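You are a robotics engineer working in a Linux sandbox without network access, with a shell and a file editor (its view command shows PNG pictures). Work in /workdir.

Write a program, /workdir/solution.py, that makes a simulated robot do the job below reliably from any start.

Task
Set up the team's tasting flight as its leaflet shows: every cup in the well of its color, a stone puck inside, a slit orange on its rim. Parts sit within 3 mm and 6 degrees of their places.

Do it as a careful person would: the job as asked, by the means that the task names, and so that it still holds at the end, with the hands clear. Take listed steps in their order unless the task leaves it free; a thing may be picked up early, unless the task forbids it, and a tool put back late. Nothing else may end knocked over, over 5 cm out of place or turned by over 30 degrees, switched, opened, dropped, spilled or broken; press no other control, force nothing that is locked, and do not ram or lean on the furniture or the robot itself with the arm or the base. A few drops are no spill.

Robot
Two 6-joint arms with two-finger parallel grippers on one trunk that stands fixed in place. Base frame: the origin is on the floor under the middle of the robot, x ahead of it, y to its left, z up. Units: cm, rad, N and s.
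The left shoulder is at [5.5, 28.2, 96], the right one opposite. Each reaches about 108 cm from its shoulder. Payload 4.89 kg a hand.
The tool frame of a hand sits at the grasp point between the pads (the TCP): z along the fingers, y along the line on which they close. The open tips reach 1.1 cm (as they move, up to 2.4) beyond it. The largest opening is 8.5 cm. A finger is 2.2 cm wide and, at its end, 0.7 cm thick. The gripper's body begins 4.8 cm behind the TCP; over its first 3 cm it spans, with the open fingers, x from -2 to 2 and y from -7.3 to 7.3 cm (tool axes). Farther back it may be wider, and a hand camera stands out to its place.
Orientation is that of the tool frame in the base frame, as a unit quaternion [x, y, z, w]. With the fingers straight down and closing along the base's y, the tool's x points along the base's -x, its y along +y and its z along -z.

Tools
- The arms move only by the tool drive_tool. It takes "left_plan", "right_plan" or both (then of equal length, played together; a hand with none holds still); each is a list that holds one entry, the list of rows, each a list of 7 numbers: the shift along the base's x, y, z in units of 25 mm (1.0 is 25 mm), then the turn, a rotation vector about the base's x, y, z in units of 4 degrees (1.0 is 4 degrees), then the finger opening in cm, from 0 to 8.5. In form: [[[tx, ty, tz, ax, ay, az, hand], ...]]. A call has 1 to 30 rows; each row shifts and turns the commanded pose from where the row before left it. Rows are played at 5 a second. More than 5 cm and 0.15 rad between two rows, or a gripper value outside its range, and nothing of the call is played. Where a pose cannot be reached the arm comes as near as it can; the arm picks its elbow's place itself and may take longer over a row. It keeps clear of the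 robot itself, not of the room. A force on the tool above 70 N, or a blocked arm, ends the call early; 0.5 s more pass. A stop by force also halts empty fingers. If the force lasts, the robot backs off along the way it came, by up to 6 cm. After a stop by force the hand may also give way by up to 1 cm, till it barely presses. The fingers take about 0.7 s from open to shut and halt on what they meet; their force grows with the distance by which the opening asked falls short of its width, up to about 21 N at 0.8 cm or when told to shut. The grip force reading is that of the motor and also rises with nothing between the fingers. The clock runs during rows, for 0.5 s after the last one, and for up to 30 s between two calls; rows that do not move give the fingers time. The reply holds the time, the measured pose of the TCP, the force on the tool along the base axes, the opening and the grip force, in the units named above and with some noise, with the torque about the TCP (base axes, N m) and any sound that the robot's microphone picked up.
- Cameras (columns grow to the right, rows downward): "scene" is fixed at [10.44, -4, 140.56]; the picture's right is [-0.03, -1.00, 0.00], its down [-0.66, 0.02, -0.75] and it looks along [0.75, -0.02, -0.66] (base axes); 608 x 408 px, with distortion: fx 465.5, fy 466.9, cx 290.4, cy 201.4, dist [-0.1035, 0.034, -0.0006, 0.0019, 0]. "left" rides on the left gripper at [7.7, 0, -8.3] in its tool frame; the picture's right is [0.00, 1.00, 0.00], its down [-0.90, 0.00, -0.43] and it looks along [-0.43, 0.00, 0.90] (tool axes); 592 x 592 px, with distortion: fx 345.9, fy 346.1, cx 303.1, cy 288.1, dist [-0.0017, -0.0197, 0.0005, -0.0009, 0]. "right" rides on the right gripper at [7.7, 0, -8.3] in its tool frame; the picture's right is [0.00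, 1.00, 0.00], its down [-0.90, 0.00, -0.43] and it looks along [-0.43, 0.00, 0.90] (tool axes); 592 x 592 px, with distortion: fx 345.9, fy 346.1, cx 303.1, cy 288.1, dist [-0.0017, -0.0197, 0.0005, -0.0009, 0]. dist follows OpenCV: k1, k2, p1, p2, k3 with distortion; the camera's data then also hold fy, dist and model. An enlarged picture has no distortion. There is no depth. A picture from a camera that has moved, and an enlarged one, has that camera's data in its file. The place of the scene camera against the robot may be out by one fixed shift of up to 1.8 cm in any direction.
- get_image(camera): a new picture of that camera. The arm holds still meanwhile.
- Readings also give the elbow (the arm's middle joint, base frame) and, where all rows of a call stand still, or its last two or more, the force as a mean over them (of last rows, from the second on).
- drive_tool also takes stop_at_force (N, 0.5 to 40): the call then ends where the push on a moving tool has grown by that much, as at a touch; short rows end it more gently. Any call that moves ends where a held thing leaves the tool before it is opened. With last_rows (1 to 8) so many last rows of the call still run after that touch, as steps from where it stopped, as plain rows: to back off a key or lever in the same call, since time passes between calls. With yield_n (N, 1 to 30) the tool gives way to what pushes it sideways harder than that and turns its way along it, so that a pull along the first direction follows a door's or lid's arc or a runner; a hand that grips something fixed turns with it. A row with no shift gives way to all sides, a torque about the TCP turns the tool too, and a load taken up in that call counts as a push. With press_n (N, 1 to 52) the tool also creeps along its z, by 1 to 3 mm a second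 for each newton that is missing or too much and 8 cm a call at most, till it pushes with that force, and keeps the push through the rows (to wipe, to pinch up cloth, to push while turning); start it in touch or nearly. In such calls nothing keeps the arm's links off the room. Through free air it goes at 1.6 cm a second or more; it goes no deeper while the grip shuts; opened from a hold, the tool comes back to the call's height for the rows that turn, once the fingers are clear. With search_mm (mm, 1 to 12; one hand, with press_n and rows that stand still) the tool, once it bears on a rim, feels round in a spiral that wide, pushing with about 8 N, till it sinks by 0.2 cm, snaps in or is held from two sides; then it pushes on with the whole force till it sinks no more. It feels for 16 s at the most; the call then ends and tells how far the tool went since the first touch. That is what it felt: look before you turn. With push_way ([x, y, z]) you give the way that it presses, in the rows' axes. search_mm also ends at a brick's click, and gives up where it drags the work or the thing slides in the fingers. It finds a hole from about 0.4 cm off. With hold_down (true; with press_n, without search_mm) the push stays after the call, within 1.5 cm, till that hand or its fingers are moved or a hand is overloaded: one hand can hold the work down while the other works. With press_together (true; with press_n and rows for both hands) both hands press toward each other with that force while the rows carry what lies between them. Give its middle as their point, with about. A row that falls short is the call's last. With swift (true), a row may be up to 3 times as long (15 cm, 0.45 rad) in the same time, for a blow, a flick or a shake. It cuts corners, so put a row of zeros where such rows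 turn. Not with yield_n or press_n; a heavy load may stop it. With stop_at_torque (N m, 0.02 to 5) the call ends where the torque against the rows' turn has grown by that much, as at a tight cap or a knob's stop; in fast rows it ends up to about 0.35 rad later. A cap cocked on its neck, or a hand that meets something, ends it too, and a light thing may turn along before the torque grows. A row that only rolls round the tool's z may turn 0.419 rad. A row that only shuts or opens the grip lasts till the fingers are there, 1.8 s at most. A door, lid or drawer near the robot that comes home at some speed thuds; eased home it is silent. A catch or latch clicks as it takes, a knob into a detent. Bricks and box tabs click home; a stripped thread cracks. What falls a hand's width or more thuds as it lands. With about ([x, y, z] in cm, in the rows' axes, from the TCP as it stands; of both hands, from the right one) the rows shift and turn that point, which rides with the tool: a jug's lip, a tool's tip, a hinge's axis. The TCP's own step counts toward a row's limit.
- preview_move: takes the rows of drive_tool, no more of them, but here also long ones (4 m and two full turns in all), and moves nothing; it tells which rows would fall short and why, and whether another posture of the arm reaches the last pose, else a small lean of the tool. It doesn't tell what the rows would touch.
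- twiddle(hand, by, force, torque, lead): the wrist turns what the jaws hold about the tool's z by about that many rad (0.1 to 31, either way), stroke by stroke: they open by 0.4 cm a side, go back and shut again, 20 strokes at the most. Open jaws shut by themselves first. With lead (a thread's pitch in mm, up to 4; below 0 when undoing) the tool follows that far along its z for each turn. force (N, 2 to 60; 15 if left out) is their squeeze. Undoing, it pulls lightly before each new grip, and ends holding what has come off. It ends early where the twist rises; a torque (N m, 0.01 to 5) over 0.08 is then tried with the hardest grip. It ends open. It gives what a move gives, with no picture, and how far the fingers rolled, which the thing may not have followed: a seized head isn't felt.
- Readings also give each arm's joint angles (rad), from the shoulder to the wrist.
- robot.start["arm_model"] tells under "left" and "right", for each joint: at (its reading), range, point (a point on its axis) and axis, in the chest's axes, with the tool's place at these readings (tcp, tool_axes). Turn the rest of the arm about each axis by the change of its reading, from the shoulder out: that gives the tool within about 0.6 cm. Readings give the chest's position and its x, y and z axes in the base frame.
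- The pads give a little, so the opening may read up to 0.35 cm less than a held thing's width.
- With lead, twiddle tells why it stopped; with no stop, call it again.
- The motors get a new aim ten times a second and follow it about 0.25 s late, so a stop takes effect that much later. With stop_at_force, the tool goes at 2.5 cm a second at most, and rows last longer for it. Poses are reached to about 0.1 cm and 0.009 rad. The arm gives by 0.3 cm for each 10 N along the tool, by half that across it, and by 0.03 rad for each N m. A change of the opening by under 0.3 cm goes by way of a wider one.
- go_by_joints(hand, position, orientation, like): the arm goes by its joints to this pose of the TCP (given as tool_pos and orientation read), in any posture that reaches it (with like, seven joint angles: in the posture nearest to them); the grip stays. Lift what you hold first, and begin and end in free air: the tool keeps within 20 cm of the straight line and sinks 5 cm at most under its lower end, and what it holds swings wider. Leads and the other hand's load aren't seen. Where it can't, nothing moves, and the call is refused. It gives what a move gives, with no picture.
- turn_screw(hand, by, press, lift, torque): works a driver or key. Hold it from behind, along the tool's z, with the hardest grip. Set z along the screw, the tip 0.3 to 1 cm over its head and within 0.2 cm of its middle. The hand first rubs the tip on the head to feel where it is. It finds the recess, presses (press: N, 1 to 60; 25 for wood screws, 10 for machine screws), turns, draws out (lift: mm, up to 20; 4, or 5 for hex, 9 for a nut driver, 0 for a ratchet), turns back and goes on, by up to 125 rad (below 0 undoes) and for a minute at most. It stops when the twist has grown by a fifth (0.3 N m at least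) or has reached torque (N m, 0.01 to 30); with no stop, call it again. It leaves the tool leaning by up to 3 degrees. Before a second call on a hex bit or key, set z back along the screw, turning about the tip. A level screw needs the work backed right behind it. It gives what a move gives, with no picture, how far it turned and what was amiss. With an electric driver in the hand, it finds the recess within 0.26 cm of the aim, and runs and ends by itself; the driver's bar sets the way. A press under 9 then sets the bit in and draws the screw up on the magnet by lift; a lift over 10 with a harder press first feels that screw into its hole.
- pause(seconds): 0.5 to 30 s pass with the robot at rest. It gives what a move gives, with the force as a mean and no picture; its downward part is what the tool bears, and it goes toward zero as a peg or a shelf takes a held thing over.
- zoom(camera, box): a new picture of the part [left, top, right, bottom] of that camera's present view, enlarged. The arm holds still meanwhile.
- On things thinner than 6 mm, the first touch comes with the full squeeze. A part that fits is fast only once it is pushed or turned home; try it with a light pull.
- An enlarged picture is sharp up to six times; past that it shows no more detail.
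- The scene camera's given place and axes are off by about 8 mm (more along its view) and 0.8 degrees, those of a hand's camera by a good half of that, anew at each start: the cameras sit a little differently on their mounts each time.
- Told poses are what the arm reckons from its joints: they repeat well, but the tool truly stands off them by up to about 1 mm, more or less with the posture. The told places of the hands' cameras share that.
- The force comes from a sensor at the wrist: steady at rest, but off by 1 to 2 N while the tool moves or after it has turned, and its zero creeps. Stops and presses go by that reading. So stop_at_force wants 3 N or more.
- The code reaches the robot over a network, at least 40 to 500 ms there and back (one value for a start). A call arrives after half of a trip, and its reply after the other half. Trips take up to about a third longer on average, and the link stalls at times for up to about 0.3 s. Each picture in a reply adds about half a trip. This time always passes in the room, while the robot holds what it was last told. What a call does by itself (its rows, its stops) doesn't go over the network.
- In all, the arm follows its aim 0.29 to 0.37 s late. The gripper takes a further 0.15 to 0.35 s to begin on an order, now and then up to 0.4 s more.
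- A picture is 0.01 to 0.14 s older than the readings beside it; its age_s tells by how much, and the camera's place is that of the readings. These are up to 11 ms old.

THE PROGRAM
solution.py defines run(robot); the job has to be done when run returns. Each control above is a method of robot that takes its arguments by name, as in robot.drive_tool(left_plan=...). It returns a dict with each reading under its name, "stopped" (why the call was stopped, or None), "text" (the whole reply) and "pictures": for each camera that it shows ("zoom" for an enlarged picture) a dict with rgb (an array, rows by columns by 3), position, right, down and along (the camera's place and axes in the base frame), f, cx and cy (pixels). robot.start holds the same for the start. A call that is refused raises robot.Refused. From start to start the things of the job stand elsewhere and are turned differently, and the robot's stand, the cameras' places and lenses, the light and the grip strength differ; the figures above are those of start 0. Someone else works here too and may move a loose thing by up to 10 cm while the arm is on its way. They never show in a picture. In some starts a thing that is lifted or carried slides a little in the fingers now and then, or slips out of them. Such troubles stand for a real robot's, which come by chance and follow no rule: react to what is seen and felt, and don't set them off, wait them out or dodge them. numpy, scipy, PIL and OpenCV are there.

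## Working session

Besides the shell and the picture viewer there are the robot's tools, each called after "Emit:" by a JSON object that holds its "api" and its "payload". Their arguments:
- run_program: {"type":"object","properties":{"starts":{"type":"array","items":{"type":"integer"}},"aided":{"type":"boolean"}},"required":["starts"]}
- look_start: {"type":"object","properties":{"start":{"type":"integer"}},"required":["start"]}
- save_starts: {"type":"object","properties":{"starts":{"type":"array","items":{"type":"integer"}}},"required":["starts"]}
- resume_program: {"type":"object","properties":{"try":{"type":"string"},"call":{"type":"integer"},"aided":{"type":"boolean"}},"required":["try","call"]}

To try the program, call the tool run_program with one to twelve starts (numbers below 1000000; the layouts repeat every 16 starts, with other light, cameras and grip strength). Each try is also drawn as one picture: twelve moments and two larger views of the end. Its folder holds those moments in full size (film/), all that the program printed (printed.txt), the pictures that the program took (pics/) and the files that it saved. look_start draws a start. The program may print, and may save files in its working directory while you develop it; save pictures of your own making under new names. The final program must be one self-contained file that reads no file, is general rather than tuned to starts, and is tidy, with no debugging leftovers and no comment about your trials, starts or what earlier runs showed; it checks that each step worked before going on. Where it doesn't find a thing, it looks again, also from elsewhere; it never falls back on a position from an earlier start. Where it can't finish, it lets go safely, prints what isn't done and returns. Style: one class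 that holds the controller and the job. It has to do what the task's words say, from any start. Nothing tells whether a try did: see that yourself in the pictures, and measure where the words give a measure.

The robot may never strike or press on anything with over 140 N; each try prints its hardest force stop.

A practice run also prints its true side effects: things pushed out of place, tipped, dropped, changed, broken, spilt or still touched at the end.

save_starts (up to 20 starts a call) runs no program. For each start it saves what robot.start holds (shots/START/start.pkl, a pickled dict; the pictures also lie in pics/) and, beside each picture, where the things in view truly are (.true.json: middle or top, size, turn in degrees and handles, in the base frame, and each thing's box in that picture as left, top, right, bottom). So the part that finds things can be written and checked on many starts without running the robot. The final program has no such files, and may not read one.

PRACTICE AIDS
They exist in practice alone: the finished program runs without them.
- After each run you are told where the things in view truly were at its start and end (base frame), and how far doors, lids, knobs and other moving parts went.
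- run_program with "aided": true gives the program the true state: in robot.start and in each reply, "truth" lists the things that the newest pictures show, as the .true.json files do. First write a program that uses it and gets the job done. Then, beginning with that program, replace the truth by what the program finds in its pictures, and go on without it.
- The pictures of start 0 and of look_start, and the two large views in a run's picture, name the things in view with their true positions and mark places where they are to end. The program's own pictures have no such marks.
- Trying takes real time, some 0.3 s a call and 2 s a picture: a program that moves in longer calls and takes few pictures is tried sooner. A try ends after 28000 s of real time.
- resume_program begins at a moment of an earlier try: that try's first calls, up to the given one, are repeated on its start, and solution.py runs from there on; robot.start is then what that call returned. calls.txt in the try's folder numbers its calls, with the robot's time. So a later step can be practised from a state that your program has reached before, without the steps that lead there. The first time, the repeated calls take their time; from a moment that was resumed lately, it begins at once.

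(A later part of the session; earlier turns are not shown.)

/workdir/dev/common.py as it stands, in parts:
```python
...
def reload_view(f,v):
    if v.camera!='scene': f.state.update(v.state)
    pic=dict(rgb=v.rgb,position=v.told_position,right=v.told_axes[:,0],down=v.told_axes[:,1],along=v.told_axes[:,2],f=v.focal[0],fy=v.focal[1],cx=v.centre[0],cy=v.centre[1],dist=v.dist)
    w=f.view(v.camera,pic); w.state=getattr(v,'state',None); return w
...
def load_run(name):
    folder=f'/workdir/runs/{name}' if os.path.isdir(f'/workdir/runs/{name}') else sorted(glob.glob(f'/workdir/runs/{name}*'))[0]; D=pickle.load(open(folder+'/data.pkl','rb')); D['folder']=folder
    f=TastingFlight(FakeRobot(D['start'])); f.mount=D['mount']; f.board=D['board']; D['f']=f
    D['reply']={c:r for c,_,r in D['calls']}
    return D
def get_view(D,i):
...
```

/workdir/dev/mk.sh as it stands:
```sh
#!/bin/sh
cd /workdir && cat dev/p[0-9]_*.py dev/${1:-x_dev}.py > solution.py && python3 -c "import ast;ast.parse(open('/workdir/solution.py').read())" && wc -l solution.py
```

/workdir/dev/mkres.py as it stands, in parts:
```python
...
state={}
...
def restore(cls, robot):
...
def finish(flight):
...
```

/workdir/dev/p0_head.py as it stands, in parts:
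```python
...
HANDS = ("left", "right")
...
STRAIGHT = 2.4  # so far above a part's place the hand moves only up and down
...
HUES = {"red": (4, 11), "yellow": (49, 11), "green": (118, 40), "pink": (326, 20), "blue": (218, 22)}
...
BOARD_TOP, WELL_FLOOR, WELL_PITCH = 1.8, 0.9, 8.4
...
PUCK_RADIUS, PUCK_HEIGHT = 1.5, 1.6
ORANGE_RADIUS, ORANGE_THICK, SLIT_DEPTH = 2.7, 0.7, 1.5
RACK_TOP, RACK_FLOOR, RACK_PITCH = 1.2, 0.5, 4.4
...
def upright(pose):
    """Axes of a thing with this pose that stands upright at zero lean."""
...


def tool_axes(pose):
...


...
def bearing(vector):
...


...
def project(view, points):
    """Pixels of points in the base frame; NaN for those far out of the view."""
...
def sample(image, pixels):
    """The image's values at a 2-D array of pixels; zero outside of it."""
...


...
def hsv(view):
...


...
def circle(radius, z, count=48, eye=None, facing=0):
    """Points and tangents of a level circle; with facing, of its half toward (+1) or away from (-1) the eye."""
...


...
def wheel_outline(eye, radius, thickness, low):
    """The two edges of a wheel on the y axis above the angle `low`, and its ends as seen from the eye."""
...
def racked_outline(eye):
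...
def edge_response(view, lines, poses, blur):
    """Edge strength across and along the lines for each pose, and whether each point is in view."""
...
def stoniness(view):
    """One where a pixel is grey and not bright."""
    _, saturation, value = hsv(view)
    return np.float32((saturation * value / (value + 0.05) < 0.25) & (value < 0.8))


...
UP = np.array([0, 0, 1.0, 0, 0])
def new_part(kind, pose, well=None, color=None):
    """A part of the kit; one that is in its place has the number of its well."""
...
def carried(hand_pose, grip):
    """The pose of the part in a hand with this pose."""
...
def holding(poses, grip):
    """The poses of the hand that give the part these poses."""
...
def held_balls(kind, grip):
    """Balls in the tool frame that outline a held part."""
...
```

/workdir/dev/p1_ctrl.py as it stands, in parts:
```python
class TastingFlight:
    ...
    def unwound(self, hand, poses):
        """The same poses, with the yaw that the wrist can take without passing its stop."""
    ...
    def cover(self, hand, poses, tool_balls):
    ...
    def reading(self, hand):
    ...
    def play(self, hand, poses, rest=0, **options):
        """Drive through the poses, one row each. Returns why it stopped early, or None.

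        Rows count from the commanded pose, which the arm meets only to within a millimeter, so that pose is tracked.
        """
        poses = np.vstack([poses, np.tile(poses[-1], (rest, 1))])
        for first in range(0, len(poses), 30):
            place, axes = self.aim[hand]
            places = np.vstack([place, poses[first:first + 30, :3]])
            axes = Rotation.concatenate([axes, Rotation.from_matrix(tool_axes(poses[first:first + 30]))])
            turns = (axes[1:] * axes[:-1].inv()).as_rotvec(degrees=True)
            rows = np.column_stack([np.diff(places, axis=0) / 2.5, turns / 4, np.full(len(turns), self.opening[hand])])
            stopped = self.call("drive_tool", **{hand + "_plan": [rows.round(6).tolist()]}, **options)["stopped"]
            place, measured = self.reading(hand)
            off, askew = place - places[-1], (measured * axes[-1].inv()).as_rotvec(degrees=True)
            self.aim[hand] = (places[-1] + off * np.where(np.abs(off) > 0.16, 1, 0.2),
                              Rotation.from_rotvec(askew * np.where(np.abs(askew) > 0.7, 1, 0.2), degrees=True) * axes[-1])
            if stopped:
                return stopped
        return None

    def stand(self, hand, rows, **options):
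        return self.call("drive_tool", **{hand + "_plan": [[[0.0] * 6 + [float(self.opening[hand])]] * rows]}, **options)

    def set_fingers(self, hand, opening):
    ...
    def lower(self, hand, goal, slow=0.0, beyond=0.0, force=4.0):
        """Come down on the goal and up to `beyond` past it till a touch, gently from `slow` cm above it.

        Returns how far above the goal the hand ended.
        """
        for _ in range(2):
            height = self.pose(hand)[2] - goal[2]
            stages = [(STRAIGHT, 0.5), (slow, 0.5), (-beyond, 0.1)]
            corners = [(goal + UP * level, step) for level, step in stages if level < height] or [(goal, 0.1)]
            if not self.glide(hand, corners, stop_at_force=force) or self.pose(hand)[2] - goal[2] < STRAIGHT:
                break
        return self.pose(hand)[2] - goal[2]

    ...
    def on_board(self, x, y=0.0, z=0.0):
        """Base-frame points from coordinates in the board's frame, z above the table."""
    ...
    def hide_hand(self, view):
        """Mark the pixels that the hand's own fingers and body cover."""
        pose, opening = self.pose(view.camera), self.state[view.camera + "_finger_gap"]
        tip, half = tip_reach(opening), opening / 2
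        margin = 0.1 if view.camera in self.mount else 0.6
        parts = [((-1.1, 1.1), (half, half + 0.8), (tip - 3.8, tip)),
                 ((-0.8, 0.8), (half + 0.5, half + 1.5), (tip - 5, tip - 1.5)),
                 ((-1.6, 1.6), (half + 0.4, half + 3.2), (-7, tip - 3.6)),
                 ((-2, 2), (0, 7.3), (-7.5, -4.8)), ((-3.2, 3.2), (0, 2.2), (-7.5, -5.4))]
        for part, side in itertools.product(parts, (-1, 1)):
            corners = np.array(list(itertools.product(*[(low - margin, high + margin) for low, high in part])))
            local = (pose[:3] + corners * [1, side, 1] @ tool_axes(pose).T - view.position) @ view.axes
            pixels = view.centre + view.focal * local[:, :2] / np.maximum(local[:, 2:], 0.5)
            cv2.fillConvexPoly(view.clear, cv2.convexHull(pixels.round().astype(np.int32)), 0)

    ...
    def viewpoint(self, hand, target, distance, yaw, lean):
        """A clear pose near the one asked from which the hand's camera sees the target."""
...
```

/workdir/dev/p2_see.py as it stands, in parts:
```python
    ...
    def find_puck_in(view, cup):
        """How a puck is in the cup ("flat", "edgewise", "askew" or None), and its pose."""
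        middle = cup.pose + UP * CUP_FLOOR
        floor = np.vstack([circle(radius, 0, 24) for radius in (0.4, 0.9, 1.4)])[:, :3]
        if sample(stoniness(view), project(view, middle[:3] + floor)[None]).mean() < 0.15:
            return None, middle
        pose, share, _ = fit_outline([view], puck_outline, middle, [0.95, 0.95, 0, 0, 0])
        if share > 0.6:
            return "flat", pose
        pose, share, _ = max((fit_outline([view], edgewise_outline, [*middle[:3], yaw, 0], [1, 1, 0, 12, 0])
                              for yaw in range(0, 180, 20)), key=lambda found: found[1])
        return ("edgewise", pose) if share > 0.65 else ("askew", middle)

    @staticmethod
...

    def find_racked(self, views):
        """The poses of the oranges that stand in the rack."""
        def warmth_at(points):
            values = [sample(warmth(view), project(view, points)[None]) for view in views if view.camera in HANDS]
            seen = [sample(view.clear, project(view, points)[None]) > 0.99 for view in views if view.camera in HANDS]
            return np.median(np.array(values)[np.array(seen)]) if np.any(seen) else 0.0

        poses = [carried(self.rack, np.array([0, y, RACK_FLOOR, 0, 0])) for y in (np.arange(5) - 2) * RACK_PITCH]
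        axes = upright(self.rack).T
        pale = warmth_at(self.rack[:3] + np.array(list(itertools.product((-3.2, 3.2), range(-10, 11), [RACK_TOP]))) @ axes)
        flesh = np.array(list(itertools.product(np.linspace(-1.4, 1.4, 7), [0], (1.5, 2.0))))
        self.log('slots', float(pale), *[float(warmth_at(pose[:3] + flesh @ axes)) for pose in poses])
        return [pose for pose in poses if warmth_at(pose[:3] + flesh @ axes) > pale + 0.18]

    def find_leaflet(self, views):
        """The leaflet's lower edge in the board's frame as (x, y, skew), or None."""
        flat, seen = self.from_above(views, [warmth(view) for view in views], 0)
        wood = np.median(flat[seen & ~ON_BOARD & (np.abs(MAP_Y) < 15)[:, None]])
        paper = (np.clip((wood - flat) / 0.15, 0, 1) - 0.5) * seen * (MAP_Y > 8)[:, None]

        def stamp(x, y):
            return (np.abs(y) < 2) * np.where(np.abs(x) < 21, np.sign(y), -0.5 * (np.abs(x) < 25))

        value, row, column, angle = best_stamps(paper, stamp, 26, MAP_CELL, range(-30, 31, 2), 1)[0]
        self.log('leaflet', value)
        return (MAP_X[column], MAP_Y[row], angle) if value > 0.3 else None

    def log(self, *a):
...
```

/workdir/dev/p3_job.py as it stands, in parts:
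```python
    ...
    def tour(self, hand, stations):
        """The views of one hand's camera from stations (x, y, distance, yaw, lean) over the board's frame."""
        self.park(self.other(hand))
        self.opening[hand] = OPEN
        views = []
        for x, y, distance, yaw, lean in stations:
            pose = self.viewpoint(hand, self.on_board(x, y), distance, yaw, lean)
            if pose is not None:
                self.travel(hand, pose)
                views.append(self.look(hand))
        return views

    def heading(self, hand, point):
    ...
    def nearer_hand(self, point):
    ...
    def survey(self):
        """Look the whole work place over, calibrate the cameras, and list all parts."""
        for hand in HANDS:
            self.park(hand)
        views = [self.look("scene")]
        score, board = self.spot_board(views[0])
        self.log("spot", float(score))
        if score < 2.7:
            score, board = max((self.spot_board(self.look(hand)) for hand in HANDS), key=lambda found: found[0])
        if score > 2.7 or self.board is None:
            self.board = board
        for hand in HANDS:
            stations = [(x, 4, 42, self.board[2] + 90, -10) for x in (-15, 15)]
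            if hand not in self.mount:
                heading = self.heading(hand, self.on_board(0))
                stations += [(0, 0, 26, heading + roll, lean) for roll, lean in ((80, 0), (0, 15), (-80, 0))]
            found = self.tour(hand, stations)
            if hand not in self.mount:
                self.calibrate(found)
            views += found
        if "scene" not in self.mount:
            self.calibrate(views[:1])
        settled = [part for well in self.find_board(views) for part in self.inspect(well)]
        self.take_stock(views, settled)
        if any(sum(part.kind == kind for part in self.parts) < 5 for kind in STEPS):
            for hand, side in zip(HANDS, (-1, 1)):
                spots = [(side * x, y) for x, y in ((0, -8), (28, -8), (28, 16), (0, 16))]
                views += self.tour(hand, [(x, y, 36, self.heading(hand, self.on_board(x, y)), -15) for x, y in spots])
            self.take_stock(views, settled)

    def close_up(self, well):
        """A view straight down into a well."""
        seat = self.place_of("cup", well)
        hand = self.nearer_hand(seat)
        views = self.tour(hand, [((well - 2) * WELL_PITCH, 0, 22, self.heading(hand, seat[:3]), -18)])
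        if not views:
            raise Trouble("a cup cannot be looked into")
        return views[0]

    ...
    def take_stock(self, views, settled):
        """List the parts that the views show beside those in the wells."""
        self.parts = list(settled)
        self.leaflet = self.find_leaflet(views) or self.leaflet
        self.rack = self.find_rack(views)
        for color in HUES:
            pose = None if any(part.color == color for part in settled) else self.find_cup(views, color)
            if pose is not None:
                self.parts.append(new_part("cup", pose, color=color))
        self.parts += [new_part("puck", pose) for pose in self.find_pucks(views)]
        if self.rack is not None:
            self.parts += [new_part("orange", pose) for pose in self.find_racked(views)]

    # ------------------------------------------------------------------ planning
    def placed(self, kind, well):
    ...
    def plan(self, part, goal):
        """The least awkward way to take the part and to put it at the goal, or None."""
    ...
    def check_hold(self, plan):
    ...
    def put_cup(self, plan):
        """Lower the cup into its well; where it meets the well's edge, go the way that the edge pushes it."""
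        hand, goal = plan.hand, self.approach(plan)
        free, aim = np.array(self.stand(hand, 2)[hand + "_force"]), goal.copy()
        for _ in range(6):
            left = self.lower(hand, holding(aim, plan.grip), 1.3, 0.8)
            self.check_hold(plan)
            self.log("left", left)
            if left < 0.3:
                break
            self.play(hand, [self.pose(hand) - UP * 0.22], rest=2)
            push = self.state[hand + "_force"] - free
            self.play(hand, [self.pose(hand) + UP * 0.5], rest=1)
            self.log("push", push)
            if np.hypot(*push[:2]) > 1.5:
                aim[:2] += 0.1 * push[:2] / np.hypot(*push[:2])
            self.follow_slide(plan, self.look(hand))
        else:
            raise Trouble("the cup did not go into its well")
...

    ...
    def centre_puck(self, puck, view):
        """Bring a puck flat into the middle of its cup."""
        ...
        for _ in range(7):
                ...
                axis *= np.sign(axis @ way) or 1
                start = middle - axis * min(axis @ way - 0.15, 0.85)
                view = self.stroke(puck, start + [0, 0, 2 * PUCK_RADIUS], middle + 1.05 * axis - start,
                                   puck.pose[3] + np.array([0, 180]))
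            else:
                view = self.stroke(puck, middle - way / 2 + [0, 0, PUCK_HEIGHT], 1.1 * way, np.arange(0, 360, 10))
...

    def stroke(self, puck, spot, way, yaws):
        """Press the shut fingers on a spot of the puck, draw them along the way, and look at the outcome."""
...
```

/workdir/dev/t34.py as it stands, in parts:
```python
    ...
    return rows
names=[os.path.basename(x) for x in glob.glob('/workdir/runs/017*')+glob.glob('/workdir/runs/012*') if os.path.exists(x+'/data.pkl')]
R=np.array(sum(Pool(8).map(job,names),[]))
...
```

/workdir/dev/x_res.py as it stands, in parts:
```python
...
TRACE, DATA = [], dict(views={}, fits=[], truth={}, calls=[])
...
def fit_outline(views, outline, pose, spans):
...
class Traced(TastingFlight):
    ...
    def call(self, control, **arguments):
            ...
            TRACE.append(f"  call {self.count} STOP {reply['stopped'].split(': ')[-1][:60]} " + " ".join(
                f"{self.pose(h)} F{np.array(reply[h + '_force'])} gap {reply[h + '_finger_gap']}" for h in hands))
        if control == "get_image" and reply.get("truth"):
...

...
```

```bash
cd /workdir/dev && cat > t35.py <<'E'
from common import *
def crown_outline(eye):
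    return wheel_outline(eye, ORANGE_RADIUS, ORANGE_THICK, np.radians(45))[:80]
def job(name):
    D=load_run(name); f=D['f']; rows=[]
    if 'snap' not in D: return rows
    sn=pickle.loads(D['snap'][sorted(D['snap'])[1]]); rack=sn['rack']
    for c in sorted(D['views']):
        if D['views'][c]['camera'] not in HANDS: continue
        pos=np.array(D['views'][c]['picture']['position'])
        if np.linalg.norm(pos-rack[:3])>65: continue
        v=get_view(D,c); T=D['truth'].get(c,[])
        if c<27 and v.state[v.camera+'_finger_gap']<8 if hasattr(v,'state') else False: continue
        for y in (np.arange(5)-2)*RACK_PITCH:
            pose=carried(rack,np.array([0,y,RACK_FLOOR,0,0])); eye=(v.position-pose[:3])@upright(pose)
            if edge_response(v,racked_outline(eye),pose[None],1.0)[2].mean()<0.95: continue
            there=any('orange' in t['name'] and np.linalg.norm(np.array(t['centre'])-pose[:3]-[0,0,1.4])<1 for t in T)
            p,share,seen=fit_outline([v],crown_outline,pose,[0.2,0.15,0,0,0])
            rows.append((there,np.linalg.norm(eye),abs(np.degrees(np.arctan2(eye[1],eye[2]))),share))
    return rows
names=[os.path.basename(x) for x in glob.glob('/workdir/runs/017*')+glob.glob('/workdir/runs/012*') if os.path.exists(x+'/data.pkl')]
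R=np.array(sum(map(job,names),[]))
for d0,d1 in ((0,28),(28,40),(40,70)):
  for a0,a1 in ((6,15),(15,25),(25,40),(40,70)):
    m=(R[:,1]>=d0)&(R[:,1]<d1)&(R[:,2]>=a0)&(R[:,2]<a1)
    a,b=R[m&(R[:,0]>0),3],R[m&(R[:,0]==0),3]
    print((d0,d1),(a0,a1),'filled',len(a),np.percentile(a,[0,5,50]) if len(a) else '','empty',len(b),np.percentile(b,[50,95,100]) if len(b) else '')
E
time python3 t35.py; ls /workdir/runs/012_start*/data.pkl | wc -l
```

```text
(0, 28) (6, 15) filled 29 [0.86 0.87 0.94] empty 8 [0.49 0.76 0.8 ]
(0, 28) (15, 25) filled 29 [0.49 0.69 0.89] empty 10 [0.47 0.5  0.5 ]
(0, 28) (25, 40) filled 49 [0.65 0.72 0.9 ] empty 10 [0.39 0.45 0.45]
(0, 28) (40, 70) filled 8 [0.6  0.67 0.89] empty 1 [0.3 0.3 0.3]
(28, 40) (6, 15) filled 25 [0.57 0.59 0.7 ] empty 7 [0.95 1.   1.  ]
(28, 40) (15, 25) filled 29 [0.55 0.55 0.59] empty 4 [0.47 0.51 0.51]
(28, 40) (25, 40) filled 49 [0.54 0.56 0.76] empty 10 [0.43 0.53 0.54]
(28, 40) (40, 70) filled 20 [0.61 0.62 0.76] empty 0 
(40, 70) (6, 15) filled 20 [0.44 0.47 0.66] empty 1 [1. 1. 1.]
(40, 70) (15, 25) filled 23 [0.51 0.54 0.65] empty 3 [0.41 0.49 0.5 ]
(40, 70) (25, 40) filled 80 [0.53 0.56 0.72] empty 14 [0.21 0.42 0.45]
(40, 70) (40, 70) filled 56 [0.53 0.56 0.71] empty 4 [0.25 0.49 0.5 ]
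12
real	0m24.861s
user	0m22.770s
sys	0m2.385s
```

```bash
cd /workdir/dev && sed -i 's/np.radians(45))\[:80\]/np.radians(45))[:80].reshape(2,40,6)[int(eye[1]<0)]/' t35.py && python3 t35.py
```

```text
(0, 28) (6, 15) filled 29 [0.8 0.9 1. ] empty 8 [0.95 1.   1.  ]
(0, 28) (15, 25) filled 29 [0.3  0.59 0.93] empty 10 [0.07 0.5  0.55]
(0, 28) (25, 40) filled 49 [0.47 0.56 0.95] empty 10 [0.   0.16 0.17]
(0, 28) (40, 70) filled 8 [0.47 0.55 0.9 ] empty 1 [0.29 0.29 0.29]
(28, 40) (6, 15) filled 25 [0.38 0.56 0.7 ] empty 7 [1. 1. 1.]
(28, 40) (15, 25) filled 29 [0.28 0.28 0.4 ] empty 4 [0.12 0.39 0.42]
(28, 40) (25, 40) filled 49 [0.38 0.48 0.72] empty 10 [0.08 0.29 0.33]
(28, 40) (40, 70) filled 20 [0.5  0.59 0.72] empty 0 
(40, 70) (6, 15) filled 20 [0.28 0.32 0.65] empty 1 [1. 1. 1.]
(40, 70) (15, 25) filled 23 [0.3  0.31 0.65] empty 3 [0.57 0.93 0.97]
(40, 70) (25, 40) filled 80 [0.28 0.35 0.7 ] empty 14 [0.   0.06 0.07]
(40, 70) (40, 70) filled 56 [0.35 0.44 0.81] empty 4 [0.36 0.77 0.78]
```

```bash
cd /workdir/dev && cat > t36.py <<'E'
from common import *
def stone2(view):
    _, saturation, value = hsv(view)
    return np.float32((saturation * value < 0.16) & (value < 0.7))
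def job(name):
    D=load_run(name); f=D['f']; rows=[]
    for c in sorted(D['views']):
        if D['views'][c]['camera'] not in HANDS or c<27: continue
        T=D['truth'].get(c,[]); pos=np.array(D['views'][c]['picture']['position']); v=None
        for t in T:
            if 'cup' in t['name'] and abs(t['centre'][2]-77.7)<.06:
                mid=np.array(t['centre'])+[0,0,-1.4]; d=pos-mid
                ang=np.degrees(np.arctan2(np.hypot(*d[:2]),d[2]))
                if np.linalg.norm(d)>30 or ang>32: continue
                if any(o is not t and o['centre'][2]>80.6 for o in T): continue
                v=v or get_view(D,c)
                pts=mid+[0,0,1.0]+np.vstack([circle(r,0,n) for r,n in((0.4,8),(0.9,16),(1.4,24),(1.8,32))])[:,:3]
                px=project(v,pts)[None]
                if sample(v.clear,px).mean()<.99: continue
                p=[o for o in T if 'puck' in o['name'] and np.linalg.norm(np.array(o['centre'][:2])-mid[:2])<1.6]
                rows.append((list(HUES).index(t['name'].split()[0]),0 if not p else 1 if p[0]['tilt']%180<5 else 2,ang,sample(stoniness(v),px).mean(),sample(stone2(v),px).mean(),int(name.split('start')[1]),c))
    return rows
names=[os.path.basename(x) for x in glob.glob('/workdir/runs/017*')+glob.glob('/workdir/runs/012*') if os.path.exists(x+'/data.pkl')]
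R=np.array(sum(map(job,names),[]))
for col in range(5):
  for k in range(3):
    m=(R[:,0]==col)&(R[:,1]==k)
    if m.any(): print(list(HUES)[col],k,m.sum(),np.percentile(R[m,3],[0,5,50,95,100]),np.percentile(R[m,4],[0,5,50,95,100]))
print(R[(R[:,1]==0)&(R[:,4]>.1)]); print(R[(R[:,1]>0)&(R[:,4]<.25)])
E
time python3 t36.py
```

```text
red 0 29 [0. 0. 0. 0. 0.] [0. 0. 0. 0. 0.]
red 1 52 [0.29 0.3  0.5  0.58 0.61] [0.33 0.4  0.56 0.61 0.65]
red 2 1 [0.32 0.32 0.32 0.32 0.32] [0.41 0.41 0.41 0.41 0.41]
yellow 0 20 [0. 0. 0. 0. 0.] [0. 0. 0. 0. 0.]
yellow 1 59 [0.32 0.32 0.48 0.59 0.6 ] [0.38 0.44 0.55 0.6  0.61]
green 0 55 [0.   0.   0.   0.05 0.23] [0.   0.   0.   0.01 0.03]
green 1 53 [0.4  0.43 0.6  0.7  0.73] [0.48 0.51 0.62 0.72 0.77]
green 2 3 [0.34 0.34 0.35 0.46 0.47] [0.36 0.37 0.44 0.51 0.51]
pink 0 23 [0.   0.   0.   0.02 0.03] [0.   0.   0.   0.   0.02]
pink 1 70 [0.35 0.42 0.54 0.64 0.65] [0.47 0.49 0.58 0.64 0.7 ]
pink 2 22 [0.21 0.28 0.39 0.49 0.55] [0.37 0.38 0.41 0.53 0.57]
blue 0 19 [0.   0.   0.   0.01 0.02] [0.   0.   0.   0.03 0.04]
blue 1 40 [0.38 0.47 0.55 0.66 0.67] [0.43 0.47 0.57 0.7  0.7 ]
[]
[]
real	0m9.591s
user	0m7.538s
sys	0m2.745s
```

```bash
cd /workdir/dev && python3 - <<'E'
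import re
def sub(fn,a,b):
    s=open(fn).read(); assert s.count(a)==1,(fn,a,s.count(a)); open(fn,'w').write(s.replace(a,b))
sub('p0_head.py','''    return np.float32((saturation * value / (value + 0.05) < 0.25) & (value < 0.8))''','''    return np.float32((saturation * value < 0.08 + 0.17 * value) & (value < 0.7))''')
sub('p1_ctrl.py','''            place, measured = self.reading(hand)
            off, askew = place - places[-1], (measured * axes[-1].inv()).as_rotvec(degrees=True)
            self.aim[hand] = (places[-1] + off * np.where(np.abs(off) > 0.16, 1, 0.2),
                              Rotation.from_rotvec(askew * np.where(np.abs(askew) > 0.7, 1, 0.2), degrees=True) * axes[-1])
''','''            place, measured = self.reading(hand)
            last, end = len(rows), places[-1]
            if stopped:
                last = 1 + np.linalg.norm(places[1:] + places[:-1] - 2 * place, axis=1).argmin()
                way = places[last] - places[last - 1]
                end = places[last] + way * (way @ (place - places[last])) / max(way @ way, 1e-6)
            off, askew = place - end, (measured * axes[last].inv()).as_rotvec(degrees=True)
            trust = 0.0 if options else 0.2
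            self.aim[hand] = (end + off * np.where(np.abs(off) > 0.18, 1, trust), Rotation.from_rotvec(
                askew * np.where(np.abs(askew) > 0.7, 1, trust), degrees=True) * axes[last])
''')
sub('p1_ctrl.py','''            corners = [(goal + UP * level, step) for level, step in stages if level < height] or [(goal, 0.1)]
''','''            corners = [(goal + UP * height, 0.1)] * bool(height <= STRAIGHT)
            corners += [(goal + UP * level, step) for level, step in stages if level < height]
''')
sub('p1_ctrl.py','''        for part, side in itertools.product(parts, (-1, 1)):
            corners = np.array(list(itertools.product(*[(low - margin, high + margin) for low, high in part])))
            local = (pose[:3] + corners * [1, side, 1] @ tool_axes(pose).T - view.position) @ view.axes
''','''        bodies = [np.array(list(itertools.product(*[(low - margin, high + margin) for low, high in part]))) * [1, side, 1]
                  for part, side in itertools.product(parts, (-1, 1))]
        load = self.load[view.camera]
        if load and load.part.kind != "cup":
            balls = held_balls(load.part.kind, load.grip)[:, :3]
            bodies.append(np.vstack([balls + corner for corner in itertools.product((-0.4, 0.4), repeat=3)]))
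        for corners in bodies:
            local = (pose[:3] + corners @ tool_axes(pose).T - view.position) @ view.axes
''')
sub('p1_ctrl.py','''        """Mark the pixels that the hand's own fingers and body cover."""''','''        """Mark the pixels that the hand's own fingers, its body and an opaque load cover."""''')
sub('p2_see.py','''        floor = np.vstack([circle(radius, 0, 24) for radius in (0.4, 0.9, 1.4)])[:, :3]
        if sample(stoniness(view), project(view, middle[:3] + floor)[None]).mean() < 0.15:
            return None, middle
        pose, share, _ = fit_outline([view], puck_outline, middle, [0.95, 0.95, 0, 0, 0])
        if share > 0.6:
            return "flat", pose
        pose, share, _ = max((fit_outline([view], edgewise_outline, [*middle[:3], yaw, 0], [1, 1, 0, 12, 0])
                              for yaw in range(0, 180, 20)), key=lambda found: found[1])
        return ("edgewise", pose) if share > 0.65 else ("askew", middle)
''','''        inside = np.vstack([circle(0.45 * k, 1.0, 8 * k) for k in range(1, 5)])[:, :3]
        if sample(stoniness(view), project(view, middle[:3] + inside)[None]).mean() < 0.18:
            return None, middle
        flat, flat_share, _ = fit_outline([view], puck_outline, middle, [0.95, 0.95, 0, 0, 0])
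        if flat_share > 0.75:
            return "flat", flat
        pose, share, _ = max((fit_outline([view], edgewise_outline, [*middle[:3], yaw, 0], [1, 1, 0, 12, 0])
                              for yaw in range(0, 180, 20)), key=lambda found: found[1])
        if flat_share > max(share, 0.6):
            return "flat", flat
        return ("edgewise", pose) if share > 0.65 else ("askew", middle)
''')
s=open('p2_see.py').read()
a=s.index('    def find_racked'); b=s.index('    def find_leaflet')
s=s[:a]+'''    def find_racked(self, views):
        """The poses of the oranges that stand in the rack, the most certain first.

        From straight above an empty slot looks like an orange, so each is judged in a view from its side.
        """
        def unfitness(view):
            eye = (view.position - pose[:3]) @ upright(pose)
            hidden = edge_response(view, racked_outline(eye), pose[None], 1.0)[2].mean() < 0.9
            return np.linalg.norm(eye) + 2 * max(abs(abs(bearing(eye[[2, 1]])) - 33) - 8, 0) + 999 * hidden

        found = []
        for y in (np.arange(5) - 2) * RACK_PITCH:
            pose = carried(self.rack, np.array([0, y, RACK_FLOOR, 0, 0]))
            found.append((fit_outline([min(views, key=unfitness)], racked_outline, pose, [0.4, 0.25, 0, 0, 0])[1], pose))
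        self.log('slots', *[float(share) for share, _ in found])
        return [pose for share, pose in sorted(found, key=lambda one: -one[0]) if share > 0.48]

'''+s[b:]
open('p2_see.py','w').write(s)
sub('p3_job.py','''        if self.rack is not None:
            self.parts += [new_part("orange", pose) for pose in self.find_racked(views)]
''','''        lacking = 5 - sum(part.kind == "orange" for part in self.parts)
        if self.rack is not None and lacking:
            self.parts += [new_part("orange", pose) for pose in self.find_racked(views + self.rack_views())[:lacking]]

    def rack_views(self):
        """Close views along the rack, from the side of the arm that is nearest to it."""
        hand, along = self.nearer_hand(self.rack), upright(self.rack)[:, 1]
        along = along * np.sign(along @ (self.rack[:3] - self.links[hand].base))
        return self.tour(hand, [(self.rack[:3] + shift * along, 24, bearing(along), 14) for shift in (-5, 5)])
''')
sub('p3_job.py','''from stations (x, y, distance, yaw, lean) over the board's frame."""''','''from stations (target, distance, yaw, lean)."""''')
sub('p3_job.py','''        for x, y, distance, yaw, lean in stations:
            pose = self.viewpoint(hand, self.on_board(x, y), distance, yaw, lean)
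''','''        for station in stations:
            pose = self.viewpoint(hand, *station)
''')
sub('p3_job.py','''stations = [(x, 4, 42,''','''stations = [(self.on_board(x, 4), 42,''')
sub('p3_job.py','''stations += [(0, 0, 26,''','''stations += [(self.on_board(0), 26,''')
sub('p3_job.py','''                spots = [(side * x, y) for x, y in ((0, -8), (28, -8), (28, 16), (0, 16))]
                views += self.tour(hand, [(x, y, 36, self.heading(hand, self.on_board(x, y)), -15) for x, y in spots])
''','''                spots = [self.on_board(side * x, y) for x, y in ((0, -8), (28, -8), (28, 16), (0, 16))]
                views += self.tour(hand, [(spot, 36, self.heading(hand, spot), -15) for spot in spots])
''')
sub('p3_job.py','''[((well - 2) * WELL_PITCH, 0, 22, self.heading''','''[(seat[:3], 21, self.heading''')
sub('p3_job.py','''            left = self.lower(hand, holding(aim, plan.grip), 1.3, 0.8)
            self.check_hold(plan)
            self.log("left", left)
            if left < 0.3:
                break
            self.play(hand, [self.pose(hand) - UP * 0.22], rest=2)
            push = self.state[hand + "_force"] - free
            self.play(hand, [self.pose(hand) + UP * 0.5], rest=1)
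''','''            seated = self.unwound(hand, holding(aim, plan.grip))[0]
            left = self.lower(hand, seated, 1.3, 0.8, force=5.0)
            self.check_hold(plan)
            self.log("left", left)
            if left < 0.3:
                break
            self.play(hand, [seated + UP * (left - 0.25)], rest=2)
            push = self.state[hand + "_force"] - free
            self.play(hand, [seated + UP * (left + 0.4)], rest=1)
''')
sub('p3_job.py','''                start = middle - axis * min(axis @ way - 0.15, 0.85)
                view = self.stroke(puck, start + [0, 0, 2 * PUCK_RADIUS], middle + 1.05 * axis - start,
                                   puck.pose[3] + np.array([0, 180]))
''','''                view = self.stroke(puck, middle - 0.95 * axis + [0, 0, 2 * PUCK_RADIUS], 2.05 * axis,
                                   puck.pose[3] + np.array([0, 180]))
''')
E
cat > b_topple.py <<'E'

def run(robot):
    f = restore(Traced, robot)
    try:
        puck = f.placed("puck", 3)
        f.centre_puck(puck, f.close_up(3))
    except Exception:
        print(traceback.format_exc()[-300:])
    print("\n".join(t for t in TRACE if "fit" not in t))
    finish(f)
E
python3 mkres.py 017_start2 263 b_topple; sed -i 's/saturation \* value < 0.16/saturation * value < 0.08+.17*value/' t36.py; python3 t36.py | cut -d']' -f2
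```

```text
1542 solution.py
 [0. 0. 0. 0. 0.
 [0.33 0.38 0.55 0.61 0.65
 [0.4 0.4 0.4 0.4 0.4
 [0. 0. 0. 0. 0.
 [0.36 0.42 0.53 0.61 0.61
 [0.   0.   0.   0.07 0.12
 [0.47 0.49 0.61 0.74 0.76
 [0.36 0.36 0.42 0.5  0.51
 [0.   0.   0.   0.   0.03
 [0.45 0.49 0.58 0.67 0.7 
 [0.37 0.38 0.41 0.54 0.57
 [0.   0.   0.   0.03 0.04
 [0.42 0.48 0.56 0.7  0.71
```

Emit:
{"api": "resume_program", "payload": {"try": "017_start2", "call": 263, "aided": true}}

```text
start 2: the program ran to its end; ended at 575 s after 23 calls; force stops 0; side effects: none; picture: runs/019_start2/film.png
truly, at the start (base frame, cm): red tasting cup middle [86.4, -8.2, 76.8], turned -26.0 degrees; chilling stone puck middle [38.6, -0.1, 74.8], turned 51.0 degrees; orange half-wheel middle [69.0, -30.1, 75.9], turned 39.0 degrees; yellow tasting cup middle [65.5, 16.2, 76.8], turned 12.0 degrees; chilling stone puck middle [40.9, 7.7, 74.8], turned 85.0 degrees; orange half-wheel middle [71.8, -33.5, 75.9], turned 39.0 degrees; green tasting cup middle [98.5, -19.4, 76.8], turned 48.0 degrees; chilling stone puck middle [64.6, -24.4, 74.8], turned 150.0 degrees; orange half-wheel middle [74.5, -36.9, 75.9], turned 39.0 degrees; pink tasting cup middle [74.1, 7.0, 76.8], turned -139.0 degrees; chilling stone puck middle [46.5, -12.5, 74.8], turned 97.0 degrees; orange half-wheel middle [77.3, -40.4, 75.9], turned 39.0 degrees; blue tasting cup middle [80.4, -0.5, 76.8], turned -43.0 degrees; chilling stone puck middle [56.2, -12.4, 74.8], turned 81.0 degrees; orange half-wheel middle [80.1, -43.8, 75.9], turned 39.0 degrees; garnish rest middle [74.5, -36.9, 74.6], turned -51.0 degrees
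truly, at the end (base frame, cm): red tasting cup middle [58.9, -2.2, 77.7], turned -15.0 degrees; chilling stone puck middle [65.0, -8.3, 77.1], turned 27.0 degrees; orange half-wheel middle [69.0, -30.1, 75.9], turned 39.0 degrees; yellow tasting cup middle [64.8, -8.2, 77.7], turned -8.0 degrees; chilling stone puck middle [58.9, -2.3, 77.1], turned 89.0 degrees; orange half-wheel middle [71.8, -33.5, 75.9], turned 39.0 degrees; green tasting cup middle [70.8, -14.2, 77.7], turned 58.0 degrees; chilling stone puck middle [70.8, -14.2, 77.1], turned 156.0 degrees; orange half-wheel middle [74.5, -36.9, 75.9], turned 39.0 degrees; pink tasting cup middle [76.7, -20.1, 77.7], turned -159.0 degrees; chilling stone puck middle [82.6, -26.0, 77.1], turned 82.0 degrees; orange half-wheel middle [77.3, -40.4, 75.9], turned 39.0 degrees; blue tasting cup middle [82.6, -26.1, 77.7], turned -63.0 degrees; chilling stone puck middle [76.7, -20.0, 77.1], turned 61.0 degrees; orange half-wheel middle [80.1, -43.8, 75.9], turned 39.0 degrees; hockey stick serving board middle [74.2, -13.2, 74.9], turned -45.0 degrees
  puck lies edgewise [ 0.27 -0.01  0.  ]
  call 6 STOP the force on the tool changed by as much as was asked; the c [ 75.73 -20.09  81.61  93.4   -0.  ] F[-0.3 -0.1  1.2] gap 0.0
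  touch -0.08
  puck lies edgewise [-0.84 -0.04  0.  ]
  call 13 STOP the force on the tool changed by as much as was asked; the c [ 77.67 -20.07  81.66  93.4   -0.  ] F[-0.5 -0.1  1. ] gap 0.0
  touch -0.03
  puck lies flat [0.52 0.03 0.  ]
  call 20 STOP the force on the tool changed by as much as was asked; the c [ 76.48 -20.1   80.29  89.92   0.16] F[ 0.5 -0.2  0.9] gap 0.0
  touch 0.00
  puck lies flat [ 0.02 -0.03  0.  ]
```

```bash
cd /workdir && dev/mk.sh
```

```text
1525 solution.py
```

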